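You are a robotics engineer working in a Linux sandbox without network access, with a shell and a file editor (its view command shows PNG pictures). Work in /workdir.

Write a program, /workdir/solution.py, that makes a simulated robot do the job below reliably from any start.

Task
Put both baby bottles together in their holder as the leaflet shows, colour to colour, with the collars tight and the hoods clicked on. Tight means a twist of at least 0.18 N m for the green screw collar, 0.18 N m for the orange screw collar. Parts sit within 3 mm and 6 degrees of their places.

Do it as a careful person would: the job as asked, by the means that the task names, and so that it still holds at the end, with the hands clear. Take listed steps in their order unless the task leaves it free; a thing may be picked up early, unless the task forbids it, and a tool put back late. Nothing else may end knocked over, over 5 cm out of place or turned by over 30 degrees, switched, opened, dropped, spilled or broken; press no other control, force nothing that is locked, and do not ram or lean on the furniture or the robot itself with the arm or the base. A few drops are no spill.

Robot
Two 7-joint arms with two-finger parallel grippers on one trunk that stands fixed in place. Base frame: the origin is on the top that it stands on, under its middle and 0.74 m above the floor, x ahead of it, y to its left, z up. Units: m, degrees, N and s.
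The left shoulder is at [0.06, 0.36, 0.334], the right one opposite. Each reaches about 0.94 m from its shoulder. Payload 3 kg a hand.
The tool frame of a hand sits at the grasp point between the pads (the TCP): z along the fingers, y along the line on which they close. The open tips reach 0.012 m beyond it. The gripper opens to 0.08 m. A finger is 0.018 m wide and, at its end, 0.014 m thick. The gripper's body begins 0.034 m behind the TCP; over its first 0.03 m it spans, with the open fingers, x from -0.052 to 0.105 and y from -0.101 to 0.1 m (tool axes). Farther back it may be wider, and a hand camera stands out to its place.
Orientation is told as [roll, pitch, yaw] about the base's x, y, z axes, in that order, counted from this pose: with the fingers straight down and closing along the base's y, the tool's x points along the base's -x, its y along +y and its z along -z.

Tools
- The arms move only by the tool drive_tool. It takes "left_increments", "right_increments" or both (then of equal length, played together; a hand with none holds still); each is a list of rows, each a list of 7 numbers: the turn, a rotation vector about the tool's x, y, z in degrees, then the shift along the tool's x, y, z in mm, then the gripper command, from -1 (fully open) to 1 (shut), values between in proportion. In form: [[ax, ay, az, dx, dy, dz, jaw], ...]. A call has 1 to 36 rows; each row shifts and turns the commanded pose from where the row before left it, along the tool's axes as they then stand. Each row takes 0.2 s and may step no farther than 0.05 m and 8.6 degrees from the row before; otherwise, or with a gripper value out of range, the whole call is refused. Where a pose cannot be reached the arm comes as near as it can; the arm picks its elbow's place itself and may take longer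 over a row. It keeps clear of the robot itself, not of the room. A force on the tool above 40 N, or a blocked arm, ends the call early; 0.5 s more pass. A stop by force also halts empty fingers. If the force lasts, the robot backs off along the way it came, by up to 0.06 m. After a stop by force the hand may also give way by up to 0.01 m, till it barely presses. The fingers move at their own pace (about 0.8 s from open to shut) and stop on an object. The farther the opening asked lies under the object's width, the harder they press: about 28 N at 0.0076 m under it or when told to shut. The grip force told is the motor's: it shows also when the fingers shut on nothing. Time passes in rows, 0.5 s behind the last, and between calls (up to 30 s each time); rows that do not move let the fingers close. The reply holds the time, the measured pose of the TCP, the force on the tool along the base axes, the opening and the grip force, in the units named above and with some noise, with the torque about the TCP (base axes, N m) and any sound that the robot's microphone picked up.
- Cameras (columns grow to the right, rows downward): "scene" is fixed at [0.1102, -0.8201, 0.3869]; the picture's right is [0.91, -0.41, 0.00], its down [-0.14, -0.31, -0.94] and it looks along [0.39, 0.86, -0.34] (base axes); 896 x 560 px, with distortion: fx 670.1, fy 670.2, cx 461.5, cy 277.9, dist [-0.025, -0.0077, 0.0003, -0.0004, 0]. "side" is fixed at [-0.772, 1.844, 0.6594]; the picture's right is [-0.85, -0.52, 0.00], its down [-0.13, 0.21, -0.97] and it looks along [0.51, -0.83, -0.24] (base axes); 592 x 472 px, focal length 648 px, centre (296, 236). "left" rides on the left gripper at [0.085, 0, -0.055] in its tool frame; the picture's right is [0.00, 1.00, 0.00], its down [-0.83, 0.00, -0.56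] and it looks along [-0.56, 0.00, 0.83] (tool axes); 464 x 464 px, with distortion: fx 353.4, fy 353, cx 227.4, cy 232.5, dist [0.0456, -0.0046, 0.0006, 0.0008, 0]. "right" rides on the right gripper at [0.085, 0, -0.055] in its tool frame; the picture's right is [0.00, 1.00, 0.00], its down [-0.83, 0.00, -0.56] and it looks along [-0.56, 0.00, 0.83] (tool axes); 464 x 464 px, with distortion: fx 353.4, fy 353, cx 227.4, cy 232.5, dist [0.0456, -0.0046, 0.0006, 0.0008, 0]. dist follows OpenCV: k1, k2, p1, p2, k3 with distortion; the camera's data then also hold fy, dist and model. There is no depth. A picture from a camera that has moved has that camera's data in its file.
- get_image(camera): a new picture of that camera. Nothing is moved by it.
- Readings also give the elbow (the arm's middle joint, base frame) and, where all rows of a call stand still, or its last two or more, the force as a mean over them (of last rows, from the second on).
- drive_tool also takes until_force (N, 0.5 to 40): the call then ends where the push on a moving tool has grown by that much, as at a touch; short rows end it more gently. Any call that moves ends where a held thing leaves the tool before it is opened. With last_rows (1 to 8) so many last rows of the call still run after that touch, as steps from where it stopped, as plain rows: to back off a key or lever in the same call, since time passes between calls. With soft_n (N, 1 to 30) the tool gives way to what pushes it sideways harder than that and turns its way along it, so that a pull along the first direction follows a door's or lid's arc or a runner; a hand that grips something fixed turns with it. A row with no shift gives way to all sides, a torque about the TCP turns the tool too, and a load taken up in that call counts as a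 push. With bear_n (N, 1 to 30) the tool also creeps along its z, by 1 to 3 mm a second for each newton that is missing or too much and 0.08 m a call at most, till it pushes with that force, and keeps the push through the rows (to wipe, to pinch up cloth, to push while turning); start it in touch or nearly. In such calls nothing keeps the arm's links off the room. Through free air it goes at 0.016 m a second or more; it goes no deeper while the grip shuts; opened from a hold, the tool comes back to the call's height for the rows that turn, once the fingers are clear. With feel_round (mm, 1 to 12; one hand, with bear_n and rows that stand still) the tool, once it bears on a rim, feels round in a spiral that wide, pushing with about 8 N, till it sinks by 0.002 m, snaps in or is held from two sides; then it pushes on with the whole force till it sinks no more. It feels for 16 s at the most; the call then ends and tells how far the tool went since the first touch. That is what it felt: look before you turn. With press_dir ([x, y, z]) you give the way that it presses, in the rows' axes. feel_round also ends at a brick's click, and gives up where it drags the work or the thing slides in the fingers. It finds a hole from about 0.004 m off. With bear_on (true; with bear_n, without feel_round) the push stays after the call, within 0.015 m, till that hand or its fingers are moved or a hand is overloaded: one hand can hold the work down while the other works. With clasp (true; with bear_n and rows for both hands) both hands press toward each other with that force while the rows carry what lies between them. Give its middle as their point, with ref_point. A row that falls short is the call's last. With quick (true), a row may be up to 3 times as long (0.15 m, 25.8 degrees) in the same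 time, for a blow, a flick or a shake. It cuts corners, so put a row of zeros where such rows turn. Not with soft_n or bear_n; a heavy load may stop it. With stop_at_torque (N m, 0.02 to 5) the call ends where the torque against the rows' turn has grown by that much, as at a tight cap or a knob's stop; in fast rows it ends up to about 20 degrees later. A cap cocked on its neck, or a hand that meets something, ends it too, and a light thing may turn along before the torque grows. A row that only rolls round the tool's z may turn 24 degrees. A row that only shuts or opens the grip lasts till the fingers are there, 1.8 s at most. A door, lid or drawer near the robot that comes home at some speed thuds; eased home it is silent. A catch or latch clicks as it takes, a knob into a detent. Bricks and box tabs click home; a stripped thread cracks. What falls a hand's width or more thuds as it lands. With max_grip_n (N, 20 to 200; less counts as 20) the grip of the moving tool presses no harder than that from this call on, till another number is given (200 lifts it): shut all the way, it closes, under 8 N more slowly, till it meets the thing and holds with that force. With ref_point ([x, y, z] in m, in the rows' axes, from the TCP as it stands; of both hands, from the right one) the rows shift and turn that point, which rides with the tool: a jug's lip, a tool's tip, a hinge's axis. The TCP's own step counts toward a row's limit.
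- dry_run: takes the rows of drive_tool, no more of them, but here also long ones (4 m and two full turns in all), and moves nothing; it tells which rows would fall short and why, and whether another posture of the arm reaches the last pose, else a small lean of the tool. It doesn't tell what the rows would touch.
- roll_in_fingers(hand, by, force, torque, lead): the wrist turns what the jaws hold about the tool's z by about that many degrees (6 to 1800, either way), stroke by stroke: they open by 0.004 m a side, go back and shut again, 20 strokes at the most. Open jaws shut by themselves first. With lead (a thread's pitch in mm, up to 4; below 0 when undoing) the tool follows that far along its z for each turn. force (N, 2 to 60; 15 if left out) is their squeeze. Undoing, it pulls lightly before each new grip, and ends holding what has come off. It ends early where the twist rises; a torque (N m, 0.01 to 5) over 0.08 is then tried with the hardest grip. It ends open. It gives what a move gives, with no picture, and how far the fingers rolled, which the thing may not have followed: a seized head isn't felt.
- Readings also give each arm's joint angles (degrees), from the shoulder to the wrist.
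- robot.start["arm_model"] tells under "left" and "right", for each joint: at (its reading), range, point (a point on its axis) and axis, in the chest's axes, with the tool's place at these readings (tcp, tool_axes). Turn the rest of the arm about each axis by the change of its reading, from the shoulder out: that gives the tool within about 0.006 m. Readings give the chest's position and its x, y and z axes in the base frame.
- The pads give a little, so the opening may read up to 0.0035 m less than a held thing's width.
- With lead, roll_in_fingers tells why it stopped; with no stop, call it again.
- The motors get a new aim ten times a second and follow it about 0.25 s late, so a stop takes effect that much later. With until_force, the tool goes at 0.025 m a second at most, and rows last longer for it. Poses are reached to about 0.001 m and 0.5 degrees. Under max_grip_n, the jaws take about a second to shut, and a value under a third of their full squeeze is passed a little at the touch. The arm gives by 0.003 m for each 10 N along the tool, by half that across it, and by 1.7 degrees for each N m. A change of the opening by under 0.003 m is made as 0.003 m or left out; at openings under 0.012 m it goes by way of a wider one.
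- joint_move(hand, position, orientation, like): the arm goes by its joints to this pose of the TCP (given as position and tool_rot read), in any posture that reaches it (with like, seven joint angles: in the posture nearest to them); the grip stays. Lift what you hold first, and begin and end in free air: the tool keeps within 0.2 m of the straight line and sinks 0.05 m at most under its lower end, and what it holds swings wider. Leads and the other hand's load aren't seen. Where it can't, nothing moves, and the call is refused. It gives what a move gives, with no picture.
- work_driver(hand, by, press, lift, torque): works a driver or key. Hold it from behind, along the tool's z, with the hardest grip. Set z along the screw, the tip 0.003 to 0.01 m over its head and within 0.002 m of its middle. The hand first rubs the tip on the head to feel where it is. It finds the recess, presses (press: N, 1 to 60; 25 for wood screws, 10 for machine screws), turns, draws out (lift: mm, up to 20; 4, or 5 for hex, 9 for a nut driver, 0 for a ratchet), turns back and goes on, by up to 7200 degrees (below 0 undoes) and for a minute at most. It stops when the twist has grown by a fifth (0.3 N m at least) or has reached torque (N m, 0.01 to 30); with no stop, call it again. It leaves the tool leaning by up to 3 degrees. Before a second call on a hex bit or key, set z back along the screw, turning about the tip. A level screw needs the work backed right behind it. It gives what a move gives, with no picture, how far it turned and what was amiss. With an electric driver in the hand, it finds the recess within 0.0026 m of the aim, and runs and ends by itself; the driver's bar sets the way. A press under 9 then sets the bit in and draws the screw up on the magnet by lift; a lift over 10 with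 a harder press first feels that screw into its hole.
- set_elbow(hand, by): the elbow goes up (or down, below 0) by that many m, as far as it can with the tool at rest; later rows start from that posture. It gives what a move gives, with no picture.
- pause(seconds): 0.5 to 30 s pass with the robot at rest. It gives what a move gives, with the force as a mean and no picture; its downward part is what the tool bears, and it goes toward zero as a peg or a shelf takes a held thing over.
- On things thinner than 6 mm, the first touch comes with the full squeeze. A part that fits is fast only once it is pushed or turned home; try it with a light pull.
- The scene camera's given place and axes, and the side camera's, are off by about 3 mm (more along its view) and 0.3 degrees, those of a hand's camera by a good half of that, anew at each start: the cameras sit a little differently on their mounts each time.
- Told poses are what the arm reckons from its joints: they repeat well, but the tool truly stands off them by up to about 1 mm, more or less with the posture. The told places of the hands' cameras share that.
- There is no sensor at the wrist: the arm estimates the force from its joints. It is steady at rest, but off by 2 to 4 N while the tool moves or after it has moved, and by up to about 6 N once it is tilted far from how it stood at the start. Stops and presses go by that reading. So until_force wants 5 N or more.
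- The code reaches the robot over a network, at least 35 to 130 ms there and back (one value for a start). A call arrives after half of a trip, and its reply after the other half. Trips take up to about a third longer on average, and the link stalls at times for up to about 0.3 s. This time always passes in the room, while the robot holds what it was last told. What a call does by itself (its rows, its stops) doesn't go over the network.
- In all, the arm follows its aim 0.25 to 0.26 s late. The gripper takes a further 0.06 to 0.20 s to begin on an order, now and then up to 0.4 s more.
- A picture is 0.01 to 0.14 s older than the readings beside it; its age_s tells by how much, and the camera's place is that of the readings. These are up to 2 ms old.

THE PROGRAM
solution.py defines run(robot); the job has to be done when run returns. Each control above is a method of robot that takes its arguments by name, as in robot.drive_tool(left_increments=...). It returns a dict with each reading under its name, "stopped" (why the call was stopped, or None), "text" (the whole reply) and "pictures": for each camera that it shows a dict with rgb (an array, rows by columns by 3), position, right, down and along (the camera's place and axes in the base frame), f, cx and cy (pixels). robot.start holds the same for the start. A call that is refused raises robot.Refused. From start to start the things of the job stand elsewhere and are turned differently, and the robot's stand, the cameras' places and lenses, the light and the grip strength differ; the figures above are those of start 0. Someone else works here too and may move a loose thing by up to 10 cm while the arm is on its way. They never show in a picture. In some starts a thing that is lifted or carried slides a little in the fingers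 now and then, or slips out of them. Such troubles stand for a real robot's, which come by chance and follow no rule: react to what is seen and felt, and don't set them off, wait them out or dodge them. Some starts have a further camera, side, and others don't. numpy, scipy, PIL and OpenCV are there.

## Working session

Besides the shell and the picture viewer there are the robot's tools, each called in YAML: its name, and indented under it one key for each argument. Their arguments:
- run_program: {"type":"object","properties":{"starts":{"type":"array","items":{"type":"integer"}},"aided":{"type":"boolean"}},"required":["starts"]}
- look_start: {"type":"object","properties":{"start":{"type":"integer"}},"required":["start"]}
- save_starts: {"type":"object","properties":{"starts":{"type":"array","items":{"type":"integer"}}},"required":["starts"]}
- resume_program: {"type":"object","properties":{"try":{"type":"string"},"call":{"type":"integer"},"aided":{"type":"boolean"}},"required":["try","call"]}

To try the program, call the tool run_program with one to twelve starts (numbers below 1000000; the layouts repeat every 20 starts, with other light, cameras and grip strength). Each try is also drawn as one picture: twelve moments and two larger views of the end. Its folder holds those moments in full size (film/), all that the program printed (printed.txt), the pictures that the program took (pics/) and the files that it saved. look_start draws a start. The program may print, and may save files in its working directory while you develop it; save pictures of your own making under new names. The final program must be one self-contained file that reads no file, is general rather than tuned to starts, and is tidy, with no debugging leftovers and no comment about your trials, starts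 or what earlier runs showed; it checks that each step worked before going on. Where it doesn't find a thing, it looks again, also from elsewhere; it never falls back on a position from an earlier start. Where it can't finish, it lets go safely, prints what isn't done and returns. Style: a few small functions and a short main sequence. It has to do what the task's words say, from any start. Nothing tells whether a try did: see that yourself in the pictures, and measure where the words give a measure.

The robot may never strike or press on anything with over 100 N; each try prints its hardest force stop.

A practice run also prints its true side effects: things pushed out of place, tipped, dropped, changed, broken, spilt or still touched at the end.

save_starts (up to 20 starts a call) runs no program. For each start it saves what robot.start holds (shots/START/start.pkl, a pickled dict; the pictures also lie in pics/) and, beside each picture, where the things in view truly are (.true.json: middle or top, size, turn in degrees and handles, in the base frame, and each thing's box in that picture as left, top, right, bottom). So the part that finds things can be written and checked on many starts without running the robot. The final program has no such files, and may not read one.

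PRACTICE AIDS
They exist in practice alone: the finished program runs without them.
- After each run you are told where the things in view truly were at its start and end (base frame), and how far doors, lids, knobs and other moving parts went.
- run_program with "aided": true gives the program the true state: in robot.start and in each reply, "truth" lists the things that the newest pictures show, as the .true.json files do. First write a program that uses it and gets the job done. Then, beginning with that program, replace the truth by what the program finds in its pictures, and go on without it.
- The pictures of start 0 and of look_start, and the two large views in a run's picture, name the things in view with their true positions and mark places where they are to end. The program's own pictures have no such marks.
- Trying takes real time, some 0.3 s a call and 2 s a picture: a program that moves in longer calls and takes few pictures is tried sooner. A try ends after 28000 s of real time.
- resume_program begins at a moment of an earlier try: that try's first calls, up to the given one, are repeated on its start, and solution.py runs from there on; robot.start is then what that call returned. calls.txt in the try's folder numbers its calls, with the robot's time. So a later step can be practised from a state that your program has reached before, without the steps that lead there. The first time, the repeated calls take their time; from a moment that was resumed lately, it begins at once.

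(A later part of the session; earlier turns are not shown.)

run_program:
  starts: [13,14]
  aided: true

```text
start 13: the program crashed; ended at 3 s after 2 calls; force stops 0; side effects: none; picture: runs/023_start13/film.png
truly, at the start (base frame, m): twin bottle holder middle [0.34, -0.023, 0.019], turned -28.0 degrees; green baby bottle middle [0.426, 0.345, 0.062], turned -95.0 degrees; blue vent tube middle [0.418, 0.26, 0.056], turned -95.0 degrees; white vent ring middle [0.411, 0.176, 0.015], turned -95.0 degrees; baby bottle teat middle [0.296, 0.186, 0.023], turned -95.0 degrees; orange baby bottle middle [0.418, -0.445, 0.062], turned -88.0 degrees; blue vent tube middle [0.416, -0.36, 0.056], turned -88.0 degrees; white vent ring middle [0.413, -0.275, 0.015], turned -88.0 degrees; baby bottle teat middle [0.298, -0.279, 0.023], turned -88.0 degrees; green screw collar middle [0.304, 0.27, 0.017], turned -95.0 degrees; green teat hood middle [0.311, 0.355, 0.029], turned -95.0 degrees; orange screw collar middle [0.301, -0.364, 0.017], turned -88.0 degrees; orange teat hood middle [0.303, -0.449, 0.029], turned -88.0 degrees; baby bottle leaflet middle [0.629, -0.042, 0.133], turned -91.0 degrees; second bottle tray middle [0.356, -0.362, 0.022], turned -88.0 degrees; teal t-shirt middle [0.613, -0.46, 0.032], its own corners (two of the hem, then the upper outer ends) [[0.534, -0.465, 0.001], [0.606, -0.457, 0.001], [0.662, -0.559, 0.001], [0.558, -0.384, 0.001]], the middle of its top edge [0.697, -0.483, 0.005], 21% lying open
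truly, at the end (base frame, m): twin bottle holder middle [0.34, -0.023, 0.019], turned -28.0 degrees; green baby bottle middle [0.426, 0.345, 0.062], turned -95.0 degrees; blue vent tube middle [0.418, 0.26, 0.056], turned -95.0 degrees; white vent ring middle [0.411, 0.176, 0.015], turned -95.0 degrees; baby bottle teat middle [0.296, 0.186, 0.023], turned -95.0 degrees; orange baby bottle middle [0.418, -0.445, 0.062], turned -88.0 degrees; blue vent tube middle [0.416, -0.36, 0.056], turned -88.0 degrees; white vent ring middle [0.413, -0.275, 0.015], turned -88.0 degrees; baby bottle teat middle [0.298, -0.279, 0.023], turned -88.0 degrees; green screw collar middle [0.304, 0.27, 0.017], turned -95.0 degrees; green teat hood middle [0.311, 0.355, 0.029], turned -95.0 degrees; orange screw collar middle [0.301, -0.364, 0.017], turned -88.0 degrees; orange teat hood middle [0.303, -0.449, 0.029], turned -88.0 degrees; second bottle tray middle [0.356, -0.362, 0.022], turned -88.0 degrees; teal t-shirt middle [0.613, -0.46, 0.032], its own corners (two of the hem, then the upper outer ends) [[0.534, -0.465, 0.001], [0.606, -0.457, 0.001], [0.662, -0.559, 0.001], [0.558, -0.384, 0.001]], the middle of its top edge [0.697, -0.483, 0.005], 21% lying open; first bottle tray middle [0.358, 0.266, 0.022], turned -95.0 degrees
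^^^^^^^^^^^^^^^^^^^^^^^^^^^^^^
  File "solution.py", line 1111, in _logged
    r = _drive(self, rows, **o)
  File "solution.py", line 109, in drive
    self.reply = self.robot.drive_tool(**{f'{self.name}_increments': rows[first:first + 20]}, **options)
                 ~~~~~~~~~~~~~~~~~~~~~^^^^^^^^^^^^^^^^^^^^^^^^^^^^^^^^^^^^^^^^^^^^^^^^^^^^^^^^^^^^^^^^^^
  File "solution.py", line 952, in call
    self.track(r)
    ~~~~~~~~~~^^^
  File "solution.py", line 976, in track
    for c, hand in COLOURS.items():
                   ^^^^^^^^^^^^^
AttributeError: 'tuple' object has no attribute 'items'

Traceback (most recent call last):
  File "solution.py", line 1133, in run
    spy.close()
    ~~~~~~~~~^^
  File "solution.py", line 1008, in close
    self.get_image(camera='scene')
    ~~~~~~~~~~~~~~^^^^^^^^^^^^^^^^
  File "solution.py", line 952, in call
    self.track(r)
    ~~~~~~~~~~^^^
  File "solution.py", line 976, in track
    for c, hand in COLOURS.items():
                   ^^^^^^^^^^^^^
AttributeError: 'tuple' object has no attribute 'items'

start 14: the program crashed; ended at 3 s after 2 calls; force stops 0; side effects: none; picture: runs/023_start14/film.png
truly, at the start (base frame, m): twin bottle holder middle [0.372, 0.017, 0.019], turned -83.0 degrees; green baby bottle middle [0.357, 0.472, 0.062], turned -87.0 degrees; blue vent tube middle [0.362, 0.387, 0.056], turned -87.0 degrees; white vent ring middle [0.367, 0.302, 0.015], turned -87.0 degrees; baby bottle teat middle [0.252, 0.296, 0.023], turned -87.0 degrees; orange baby bottle middle [0.367, -0.367, 0.062], turned -89.0 degrees; blue vent tube middle [0.365, -0.282, 0.056], turned -89.0 degrees; white vent ring middle [0.363, -0.197, 0.015], turned -89.0 degrees; baby bottle teat middle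 [0.248, -0.2, 0.023], turned -89.0 degrees; green screw collar middle [0.247, 0.381, 0.017], turned -87.0 degrees; green teat hood middle [0.243, 0.466, 0.029], turned -87.0 degrees; orange screw collar middle [0.25, -0.285, 0.017], turned -89.0 degrees; orange teat hood middle [0.252, -0.37, 0.029], turned -89.0 degrees; baby bottle leaflet middle [0.577, 0.006, 0.133], turned -89.0 degrees; teal t-shirt middle [0.563, -0.361, 0.032], its own corners (two of the hem, then the upper outer ends) [[0.484, -0.365, 0.001], [0.556, -0.357, 0.001], [0.612, -0.459, 0.001], [0.508, -0.284, 0.001]], the middle of its top edge [0.647, -0.383, 0.005], 21% lying open; first bottle tray middle [0.302, 0.384, 0.022], turned -87.0 degrees
truly, at the end (base frame, m): twin bottle holder middle [0.372, 0.017, 0.019], turned -83.0 degrees; green baby bottle middle [0.357, 0.472, 0.062], turned -87.0 degrees; blue vent tube middle [0.362, 0.387, 0.056], turned -87.0 degrees; white vent ring middle [0.367, 0.302, 0.015], turned -87.0 degrees; baby bottle teat middle [0.252, 0.296, 0.023], turned -87.0 degrees; orange baby bottle middle [0.367, -0.367, 0.062], turned -89.0 degrees; blue vent tube middle [0.365, -0.282, 0.056], turned -89.0 degrees; white vent ring middle [0.363, -0.197, 0.015], turned -89.0 degrees; baby bottle teat middle [0.248, -0.2, 0.023], turned -89.0 degrees; green screw collar middle [0.247, 0.381, 0.017], turned -87.0 degrees; green teat hood middle [0.243, 0.466, 0.029], turned -87.0 degrees; orange screw collar middle [0.25, -0.285, 0.017], turned -89.0 degrees; orange teat hood middle [0.252, -0.37, 0.029], turned -89.0 degrees; baby bottle leaflet middle [0.577, 0.006, 0.133], turned -89.0 degrees; teal t-shirt middle [0.563, -0.361, 0.032], its own corners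 (two of the hem, then the upper outer ends) [[0.484, -0.365, 0.001], [0.556, -0.357, 0.001], [0.612, -0.459, 0.001], [0.508, -0.284, 0.001]], the middle of its top edge [0.647, -0.383, 0.005], 21% lying open; first bottle tray middle [0.302, 0.384, 0.022], turned -87.0 degrees
^^^^^^^^^^^^^^^^^^^^^^^^^^^^^^
  File "solution.py", line 1111, in _logged
    r = _drive(self, rows, **o)
  File "solution.py", line 109, in drive
    self.reply = self.robot.drive_tool(**{f'{self.name}_increments': rows[first:first + 20]}, **options)
                 ~~~~~~~~~~~~~~~~~~~~~^^^^^^^^^^^^^^^^^^^^^^^^^^^^^^^^^^^^^^^^^^^^^^^^^^^^^^^^^^^^^^^^^^
  File "solution.py", line 952, in call
    self.track(r)
    ~~~~~~~~~~^^^
  File "solution.py", line 976, in track
    for c, hand in COLOURS.items():
                   ^^^^^^^^^^^^^
AttributeError: 'tuple' object has no attribute 'items'

Traceback (most recent call last):
  File "solution.py", line 1133, in run
    spy.close()
    ~~~~~~~~~^^
  File "solution.py", line 1008, in close
    self.get_image(camera='scene')
    ~~~~~~~~~~~~~~^^^^^^^^^^^^^^^^
  File "solution.py", line 952, in call
    self.track(r)
    ~~~~~~~~~~^^^
  File "solution.py", line 976, in track
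    for c, hand in COLOURS.items():
                   ^^^^^^^^^^^^^
AttributeError: 'tuple' object has no attribute 'items'
```

```bash
cd /workdir; ls; ls src dev; wc -l src/*; cat dev/mk.sh; cat src/a_body.py
```

```text
dev
pics
runs
shots
solution.py
src
src_v0
start0
dev:
aft0.py
cal0.py
col0.py
data.py
e1.py
e10.py
e11.py
e11b.py
e11c.py
e12.py
e2.py
e3.py
e4.py
e5.py
e6.py
e7.py
e8.py
e9.py
held0.py
ik.py
ik2.py
kit.py
lab.py
mk.sh
mont.py
mounts.pkl
mounts_cup.pkl
shape0.py
show.py
srch0.py
vis.py
whites.pkl

src:
a_body.py
aided0.py
b_sight.py
c_job.py
c_job0.py
spy.py
t_hold.py
  208 src/a_body.py
   47 src/aided0.py
  191 src/b_sight.py
  506 src/c_job.py
  226 src/c_job0.py
  229 src/spy.py
   22 src/t_hold.py
 1429 total
#!/bin/bash
cd /workdir
if [ "$1" = final ]; then cat src/a_body.py src/b_sight.py src/c_job.py > solution.py; else cat src/a_body.py src/b_sight.py src/c_job.py src/spy.py > solution.py; fi
python3 -c "import solution" && wc -l solution.py; python3 -m pyflakes solution.py 2>/dev/null
"""Puts two vented baby bottles together in their holder, in the leaflet's order."""
from collections import namedtuple
from contextlib import suppress

import cv2
import numpy as np
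from scipy.optimize import least_squares
from scipy.spatial.transform import Rotation

UP = np.array([0.0, 0.0, 1.0])
CAMERA_AT = np.array([0.085, 0.0, -0.055])
CAMERA_ALONG = np.array([-0.56, 0.0, 0.83])
FULL_OPENING = 0.08
FINGERTIP = 0.012
STILL = [0, 0, 0, 0, 0, 0]

# A pose of the tool: its place, its turn about the vertical, and how far its back leans ahead.
Pose = namedtuple('Pose', 'place yaw lean')


class Trouble(Exception):
    """A step that could not be done."""


class Setback(Trouble):
    """A step that went wrong and may be tried again."""


def axes_of(yaw, lean):
    return Rotation.from_euler('yz', [lean, yaw], degrees=True).as_matrix() @ np.diag([-1.0, 1.0, -1.0])


def at(xy, z):
    return np.array([xy[0], xy[1], z])


def shifted(pose, by):
    return pose._replace(place=pose.place + by)


def raised(pose, z):
    return pose._replace(place=at(pose.place, z))


def heading(degrees):
    return np.array([np.cos(np.radians(degrees)), np.sin(np.radians(degrees)), 0.0])


def bearing(vector):
    return float(np.degrees(np.arctan2(vector[1], vector[0])))


def apart(a, b):
    return float(np.hypot(a[0] - b[0], a[1] - b[1]))


def view_pose(target, distance, yaw, lean):
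    """The pose in which the hand's camera has the target in the middle of its picture."""
    return Pose(target - axes_of(yaw, lean) @ (CAMERA_AT + CAMERA_ALONG * distance), yaw, lean)


# ---------------------------------------------------------------- the arms

class Arm:
    def __init__(self, robot, name):
        self.robot, self.name, self.reply = robot, name, robot.start
        self.side = 1 if name == 'left' else -1
        self.shoulder = np.array(robot.start['chest position']) + robot.start['arm_model'][name]['point'][0]
        self.yaw, self.jaw, self.load, self.heard, self.home = 0.0, -1.0, None, '', None
        self.mount, self.white = np.zeros(6), np.ones(3)
        shot = robot.start['pictures'][name]
        self.from_camera = np.array([shot['right'], shot['down'], shot['along']]) @ (self.place - shot['position'])

    def read(self, what):
        return np.array(self.reply[f'{self.name}_{what}'])

    @property
    def place(self):
        return self.read('position')

    @property
    def axes(self):
        return Rotation.from_euler('xyz', self.read('tool_rot'), degrees=True).as_matrix() @ axes_of(0, 0)

    @property
    def pose(self):
        across = self.axes[:, 1]
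        yaw = self.yaw + (bearing(across) - 90 - self.yaw + 180) % 360 - 180
        lean = np.degrees(np.arctan2(-self.axes[:, 2] @ heading(yaw), -self.axes[2, 2]))
        return Pose(self.place, yaw, float(lean))

    def rows(self, way, step, turn):
        rows, last, place, axes = [], self.pose, self.place, self.axes
        for goal in way:
            swing = np.hypot(goal.yaw - last.yaw, goal.lean - last.lean)
            count = int(max(np.linalg.norm(goal.place - last.place) / step, swing / turn)) + 1
            for share in np.arange(1, count + 1) / count:
                there = Pose(*(a + share * (b - a) for a, b in zip(last, goal)))
                turned = axes_of(there.yaw, there.lean)
                spin = Rotation.from_matrix(axes.T @ turned).as_rotvec(degrees=True)
                rows.append([*map(float, spin), *map(float, axes.T @ (there.place - place) * 1000), self.jaw])
                place, axes = there.place, turned
            last = goal
        return rows

    def drive(self, rows, **options):
        """Plays the rows; false if they ended at a touch that was asked for."""
        for first in range(0, len(rows), 20):
            self.reply = self.robot.drive_tool(**{f'{self.name}_increments': rows[first:first + 20]}, **options)
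            self.yaw, self.heard = self.pose.yaw, self.heard + str(self.reply.get('heard') or '')
            stop = self.reply['stopped']
            if self.load and (self.read('grip_force') < 3 or self.read('width') < 0.005 or 'left the tool' in str(stop)):
                self.load = None
                raise Setback('the part slipped out')
            if stop and 'until_force' not in options:
                raise Setback(stop)
            if stop:
                return False
        return True

    def move(self, *way, step=0.048, **options):
        return self.drive(self.rows(way, step, 8.2) + [STILL + [self.jaw]] * (not options), **options)

    def settle(self, pose):
        for _ in range(3):
            self.move(pose, step=0.015)
            if np.linalg.norm(self.place - pose.place) < 0.0005:
                break
        if np.linalg.norm(self.place - pose.place) > 0.002:
            raise Setback('the arm fell short')

    def reaches(self, *way):
        for step, turn in ((0.05, 10), (0.1, 20), (0.2, 45)):
            rows = self.rows(way, step, turn)
            if len(rows) <= 36:
                break
        return 'every row is in reach' in self.robot.dry_run(**{f'{self.name}_increments': rows})['text']

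    def set_jaws(self, width):
        """The opening that the jaws take up during the next move."""
        self.jaw = float(np.clip(1 - 2 * width / FULL_OPENING, -1, 1))

    def grip(self, width, **options):
        self.set_jaws(width)
        self.drive([STILL + [self.jaw]], **options)
        return float(self.read('width'))

    def look(self):
        """A picture of the hand's camera without the fingers, and the tool's place as it was taken."""
        picture = Picture(self.robot.get_image(camera=self.name)['pictures'][self.name], self.mount, self.white)
        picture.tool, half = picture.told[0] + self.from_camera @ picture.told[1], self.read('width') / 2
        finger = np.vstack([block((-0.01, 0.01), (half - 0.001, half + 0.016), (-0.013, 0), 1),
                            block((-0.012, 0.012), (half - 0.001, half + 0.03), (0.01, 0.034), 1)])
        for side in (1, -1):
            picture.cover(picture.tool + finger * [1, side, 1] @ self.axes.T)
        return picture

    def park(self):
        goal = Pose(np.array([0.36, self.side * 0.48, 0.3]), 0.0, 20.0)
        if np.linalg.norm(self.place - goal.place) > 0.02:
            self.move(raised(self.pose, max(self.place[2], 0.23 if self.home is not None else 0.31)), goal)
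        if self.home is None:
            self.home = self.read('joint angles')
        if np.abs(self.read('joint angles') - self.home).max() > 35:
            with suppress(self.robot.Refused):
                self.reply = self.robot.joint_move(hand=self.name, position=goal.place.tolist(),
                                                   orientation=[0, goal.lean, 0], like=self.home.tolist())

    def natural_yaw(self, xy):
        return bearing(at(xy, 0) - self.shoulder)


# ---------------------------------------------------------------- keeping the hand clear

def block(xs, ys, backs, spacing=0.012):
    """Points on a box in the tool's axes; backs are distances behind the grasp point."""
    grid = [np.linspace(a, b, int(abs(b - a) / spacing) + 2) for a, b in (xs, ys, backs)]
    return np.stack(np.meshgrid(*grid), -1).reshape(-1, 3) * [1, 1, -1]


def drum(radius, backs):
    turns, back = np.meshgrid(np.linspace(0, 2 * np.pi, 24, endpoint=False), np.arange(*backs, 0.02))
    return np.stack([radius * np.cos(turns), radius * np.sin(turns), -back], -1).reshape(-1, 3)


HAND_BODY = np.vstack([
    block((-0.021, 0.021), (-0.102, 0.102), (0.034, 0.1)),
    block((-0.052, -0.03), (-0.03, 0.03), (0.046, 0.08)),
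    block((0.078, 0.11), (-0.014, 0.014), (0.052, 0.082)),
    block((0.03, 0.08), (-0.008, 0.008), (0.07, 0.095)),
    drum(0.05, (0.1, 0.125)), drum(0.09, (0.125, 0.29))])


def hand_points(pose, opening):
    half = opening / 2
    finger = np.vstack([block((-0.009, 0.009), (half, half + 0.015), (-0.012, 0.004), 0.005),
                        block((-0.011, 0.011), (half, half + 0.021), (0.004, 0.018), 0.007),
                        block((-0.011, 0.011), (half, half + 0.028), (0.018, 0.034), 0.008)])
    return pose.place + np.vstack([finger, finger * [1, -1, 1], HAND_BODY]) @ axes_of(pose.yaw, pose.lean).T


def clearance(pose, opening, posts):
    """The least gap between the hand and upright posts, given as rows of x, y, radius and top."""
    points, posts = hand_points(pose, opening), np.array(posts)
    posts = posts[np.hypot(*(posts[:, :2] - pose.place[:2]).T) < 0.4]
    beside = np.hypot(points[:, :1] - posts[:, 0], points[:, 1:2] - posts[:, 1]) - posts[:, 2]
    return float(np.maximum(beside, points[:, 2:] - posts[:, 3]).min(initial=1.0))
```

```bash
cd /workdir; cat src/b_sight.py
```

```text
# ---------------------------------------------------------------- shapes in pictures

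class Solid:
    """Something turned about its z axis; each profile is a closed run of radius and height in mm."""

    def __init__(self, *profiles, shown=None):
        profiles = [np.array(profile, float) for profile in profiles]
        section = np.zeros((1200, 200), np.uint8)
        for profile in profiles:
            cv2.fillPoly(section, [np.int32(np.vstack([profile[::-1] * [-1, 1], profile]) * 4 + [0, 400])], 1)
        self.section = cv2.erode(section, np.ones((5, 5))).astype(bool)
        self.profiles = [profile / 1000 for profile in profiles[-(shown or 0):]]
        self.length = self.profiles[-1][:, 1].max()

    def hidden(self, points, eye):
        rays = eye - points
        rays /= np.linalg.norm(rays, axis=1, keepdims=True)
        along = points[:, None] + rays[:, None] * np.geomspace(0.001, 0.14, 90)[:, None]
        across = np.minimum(np.hypot(along[..., 0], along[..., 1]) * 4000, 199).astype(int)
        return self.section[np.clip(along[..., 2] * 4000 + 400, 0, 1199).astype(int), across].any(axis=1)

    def features(self, eye):
        """What shows from the eye: points on edges, the edges' directions there, and points on faces."""
        edges, faces = [], []
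        towards, away = np.arctan2(eye[1], eye[0]), np.hypot(eye[0], eye[1])
        for profile in self.profiles:
            runs = np.roll(profile, -1, 0) - profile
            lengths = np.hypot(*runs.T)
            runs /= lengths[:, None]
            facing = lambda k, turns: runs[k, 1] * (away * np.cos(turns) - profile[k, 0]) > runs[k, 0] * (eye[2] - profile[k, 1])
            for k, (radius, height) in enumerate(profile):
                turns = np.linspace(-np.pi, np.pi, int(radius * 2500), endpoint=False)
                before, after = facing(k - 1, turns), facing(k, turns)
                turns = towards + turns[before | after if runs[k - 1] @ runs[k] < 0.8 else before != after]
                edges.append((around(radius, turns, height), around(1, turns + np.pi / 2, 0)))
                radii, heights = (profile[k] + runs[k] * np.arange(0.0012, lengths[k], 0.0025)[:, None]).T
                turns = np.linspace(-np.pi, np.pi, 12, endpoint=False)
                faces += [around(r, towards + turns[facing(k, turns)], h) for r, h in zip(radii[::2], heights[::2])]
                if radius and runs[k, 1] > 0:
                    graze = (radius + runs[k, 0] * (eye[2] - height) / runs[k, 1]) / away
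                    for turn in towards + np.arccos([graze] * 2) * [1, -1] if abs(graze) < 1 else []:
                        edges.append((around(radii, turn, heights), around(runs[k, 0], turn + 0 * radii, runs[k, 1])))
        points, directions = map(np.vstack, zip(*edges))
        shown, faces = ~self.hidden(points, eye), np.vstack(faces)
        return points[shown], directions[shown], faces[~self.hidden(faces, eye)]


def around(radius, turn, height):
    return np.stack(np.broadcast_arrays(radius * np.cos(turn), radius * np.sin(turn), height), -1)


def frame_of(axis):
    """The least turn that takes the vertical to this axis."""
    return Rotation.align_vectors([axis], [UP])[0].as_matrix()


def sample(image, pixels):
    return cv2.remap(image, np.atleast_3d(pixels).astype(np.float32), None, cv2.INTER_LINEAR)


class Picture:
    def __init__(self, shot, mount=np.zeros(6), white=np.ones(3)):
        self.lens = np.array([[shot['f'], 0, shot['cx']], [0, shot.get('fy', shot['f']), shot['cy']], [0, 0, 1]])
        self.told = np.array(shot['position']), np.array([shot['right'], shot['down'], shot['along']])
        self.correct(mount)
        size = shot['rgb'].shape[1::-1]
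        maps = cv2.initUndistortRectifyMap(self.lens, np.array(shot.get('dist', np.zeros(5))), None, self.lens, size, cv2.CV_32FC1)
        rgb = cv2.remap(shot['rgb'], *maps, cv2.INTER_CUBIC, borderMode=cv2.BORDER_REPLICATE).astype(np.float32)
        self.rgb = cv2.GaussianBlur(rgb, (0, 0), 1.0) / np.float32(white)
        self.free = np.ones(size[::-1], np.float32)
        tones = self.rgb @ np.float32([[0.5, 0.5, 0.5], [1.2, -1.2, 0], [0.6, 0.6, -1.2]]).T
        slopes = cv2.Scharr(tones, -1, 1, 0) / 32 + 1j * cv2.Scharr(tones, -1, 0, 1) / 32
        strength = cv2.dilate((np.abs(slopes) ** 2).sum(axis=2), np.ones((5, 5)))
        faint = np.maximum(2 * np.median(strength), (FAINT_EDGE * (self.rgb.mean(axis=2) + 30)) ** 2)
        edges = (slopes ** 2).sum(axis=2) / (strength + faint)
        self.edges = np.dstack([edges.real, edges.imag]).astype(np.float32)
        self.soft_edges = cv2.GaussianBlur(self.edges, (0, 0), 1.5)

    def correct(self, mount):
        """Shifts and turns the camera from where it is told to be, in its own axes."""
        place, axes = self.told
        self.place = place + mount[:3] @ axes
        self.matrix = self.lens @ Rotation.from_rotvec(mount[3:6]).as_matrix() @ axes

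    def pixels(self, points):
        seen = (points - self.place) @ self.matrix.T
        return seen[..., :2] / np.maximum(seen[..., 2:], 0.01)

    def spots(self, pixels, z):
        rays = np.insert(np.array(pixels, float), 2, 1, axis=-1) @ np.linalg.inv(self.matrix).T
        return self.place + rays * (z - self.place[2]) / rays[..., 2:]

    def cover(self, points):
        cv2.fillConvexPoly(self.free, cv2.convexHull(np.int32(self.pixels(points))), 0)

    def shows(self, points):
        return sample(self.free, self.pixels(points)[None])[0] > 0.99 if len(points) else np.zeros(0, bool)

    def outline(self, solid, foot, axis):
        """The solid's free edge points about its foot, their slants in the picture, and its free faces."""
        frame = frame_of(axis)
        points, directions, faces = (part @ frame.T for part in solid.features((self.place - foot) @ frame))
        run = (self.pixels(foot + points + directions * 1e-4) - self.pixels(foot + points)) @ [1, 1j]
        slant = -(run / np.abs(run)) ** 2
        free = self.shows(foot + points)
        return points[free], np.stack([slant.real, slant.imag], -1)[free], faces[self.shows(foot + faces)], free.mean()

    def match(self, points, slants, soft=False):
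        """How well each set of points lies on edges of those slants, up to 1."""
        return np.einsum('ijk,jk->i', sample(self.soft_edges if soft else self.edges, self.pixels(points)), slants) / len(slants)


FAINT_EDGE = 0.012
Sighting = namedtuple('Sighting', 'foot axis score colours')
SCATTER = np.vstack([np.zeros(5), np.random.default_rng(0).normal(size=(400, 5))])


def fit(picture, solid, foot, spread, tilt=0.0, axis=UP, pull=0.0):
    """The pose near the given one in which the solid's edges lie best on the picture's."""
    spread = np.array([*spread, *np.radians([tilt, tilt])])
    tips, best, score = frame_of(axis)[:, :2].T, np.zeros(5), 0.0
    pose = lambda: (foot + best[:3], Rotation.from_rotvec(best[3:] @ tips).apply(axis))
    for stage, scales in enumerate(([1, 1, 0.5], [0.4, 0.25, 0.15], [0.1, 0.05])):
        points, slants, faces, share = picture.outline(solid, *pose())
        if share < 0.3:
            return Sighting(foot, axis, 0.0, np.ones((1, 3)))
        start, place = best, pose()[0]
        for scale in scales:
            tries = best + SCATTER * spread * scale
            moved = place + (tries - start)[:, None, :3] + points
            if tilt:
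                moved = moved + np.cross(((tries - start)[:, 3:] @ tips)[:, None], points)
            scores = picture.match(moved, slants, soft=stage == 0)
            k = np.argmax(scores - pull * ((tries / (spread + 1e-9)) ** 2).sum(axis=1))
            best, score = tries[k], float(scores[k])
    colours = sample(picture.rgb, picture.pixels(place + faces)[None])[0] if len(faces) else np.ones((1, 3))
    return Sighting(*pose(), score, colours)


def square(reach, step):
    ticks = np.arange(-int(reach / step), int(reach / step) + 1) * step
    return np.stack(np.meshgrid(ticks, ticks, [0.0]), -1).reshape(-1, 3)


def search(picture, solid, middle, reach, axes=(UP,), count=8):
    """The likeliest poses of the solid on the level of that point and within reach of it, best first."""
    found, tiles = [], middle + square(reach + 0.02, 0.04)
    for tile in tiles[picture.shows(tiles + axes[0] * solid.length / 2) | (np.abs(tiles - middle).sum(axis=1) == 0)]:
        step = np.linalg.norm(tile + axes[0] * solid.length - picture.place) / 140
        tries = tile + square(0.02 + step / 2, step)
        for axis in axes:
            points, slants, _, share = picture.outline(solid, tile, axis)
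            if share > 0.5:
                scores = picture.match(tries[:, None] + points[::2], slants[::2], soft=True)
                found.append((scores.max(), tries[scores.argmax()], axis, step))
    found.sort(key=lambda find: -find[0])
    return sorted((fit(picture, solid, foot, (step, step, 0), axis=axis) for _, foot, axis, step in found[:count]), key=lambda seen: -seen.score)


TINTS = {'green': (80, 170, 0.13, 1), 'orange': (8, 65, 0.22, 1), 'blue': (185, 230, 0.35, 1), 'white': (0, 360, 0, 0.22), 'amber': (28, 60, 0.25, 1)}


def hue_and_depth(colours):
    return cv2.cvtColor(np.float32(colours).reshape(-1, 1, 3), cv2.COLOR_RGB2HSV)[:, 0, :2].T


def tinted(seen, tint):
    """The share of what was seen that has this tint."""
    (hue, depth), (low, high, least, most) = hue_and_depth(seen.colours), TINTS[tint]
    return np.mean((low <= hue) & (hue <= high) & (least <= depth) & (depth <= most))


def calibrate(pictures, solid, feet):
    """The shift and turn of a hand's camera on its mount that makes its pictures of standing things agree."""
    mount, top = np.zeros(6), UP * solid.length
    told = lambda picture, foot: np.append(picture.pixels(foot + top) / 0.6, np.linalg.norm(foot + top - picture.place) / 0.001)

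    def misfit(guess):
        for picture in pictures:
            picture.correct(guess[:6])
        errors = [told(picture, at(guess[6 + 2 * k:], 0)) - seen for picture, k, seen in sightings]
        return np.concatenate(errors + [guess[:6] / [0.0015, 0.0015, 0.003, 0.0025, 0.0025, 0.0025]])

    for spread in (0.004, 0.001):
        fits = [(picture, k, fit(picture, solid, foot, [spread] * 3)) for picture in pictures for k, foot in enumerate(feet)]
        sightings = [(picture, k, told(picture, seen.foot)) for picture, k, seen in fits if seen.score > 0.4]
        best = least_squares(misfit, np.concatenate([mount] + [foot[:2] for foot in feet]), x_scale=0.001, loss='soft_l1').x
        mount, feet = best[:6], [at(xy, 0) for xy in best[6:].reshape(-1, 2)]
    return mount, feet, np.sum(np.abs(misfit(best)[:-6]).reshape(-1, 3).max(axis=1) < 3)
```

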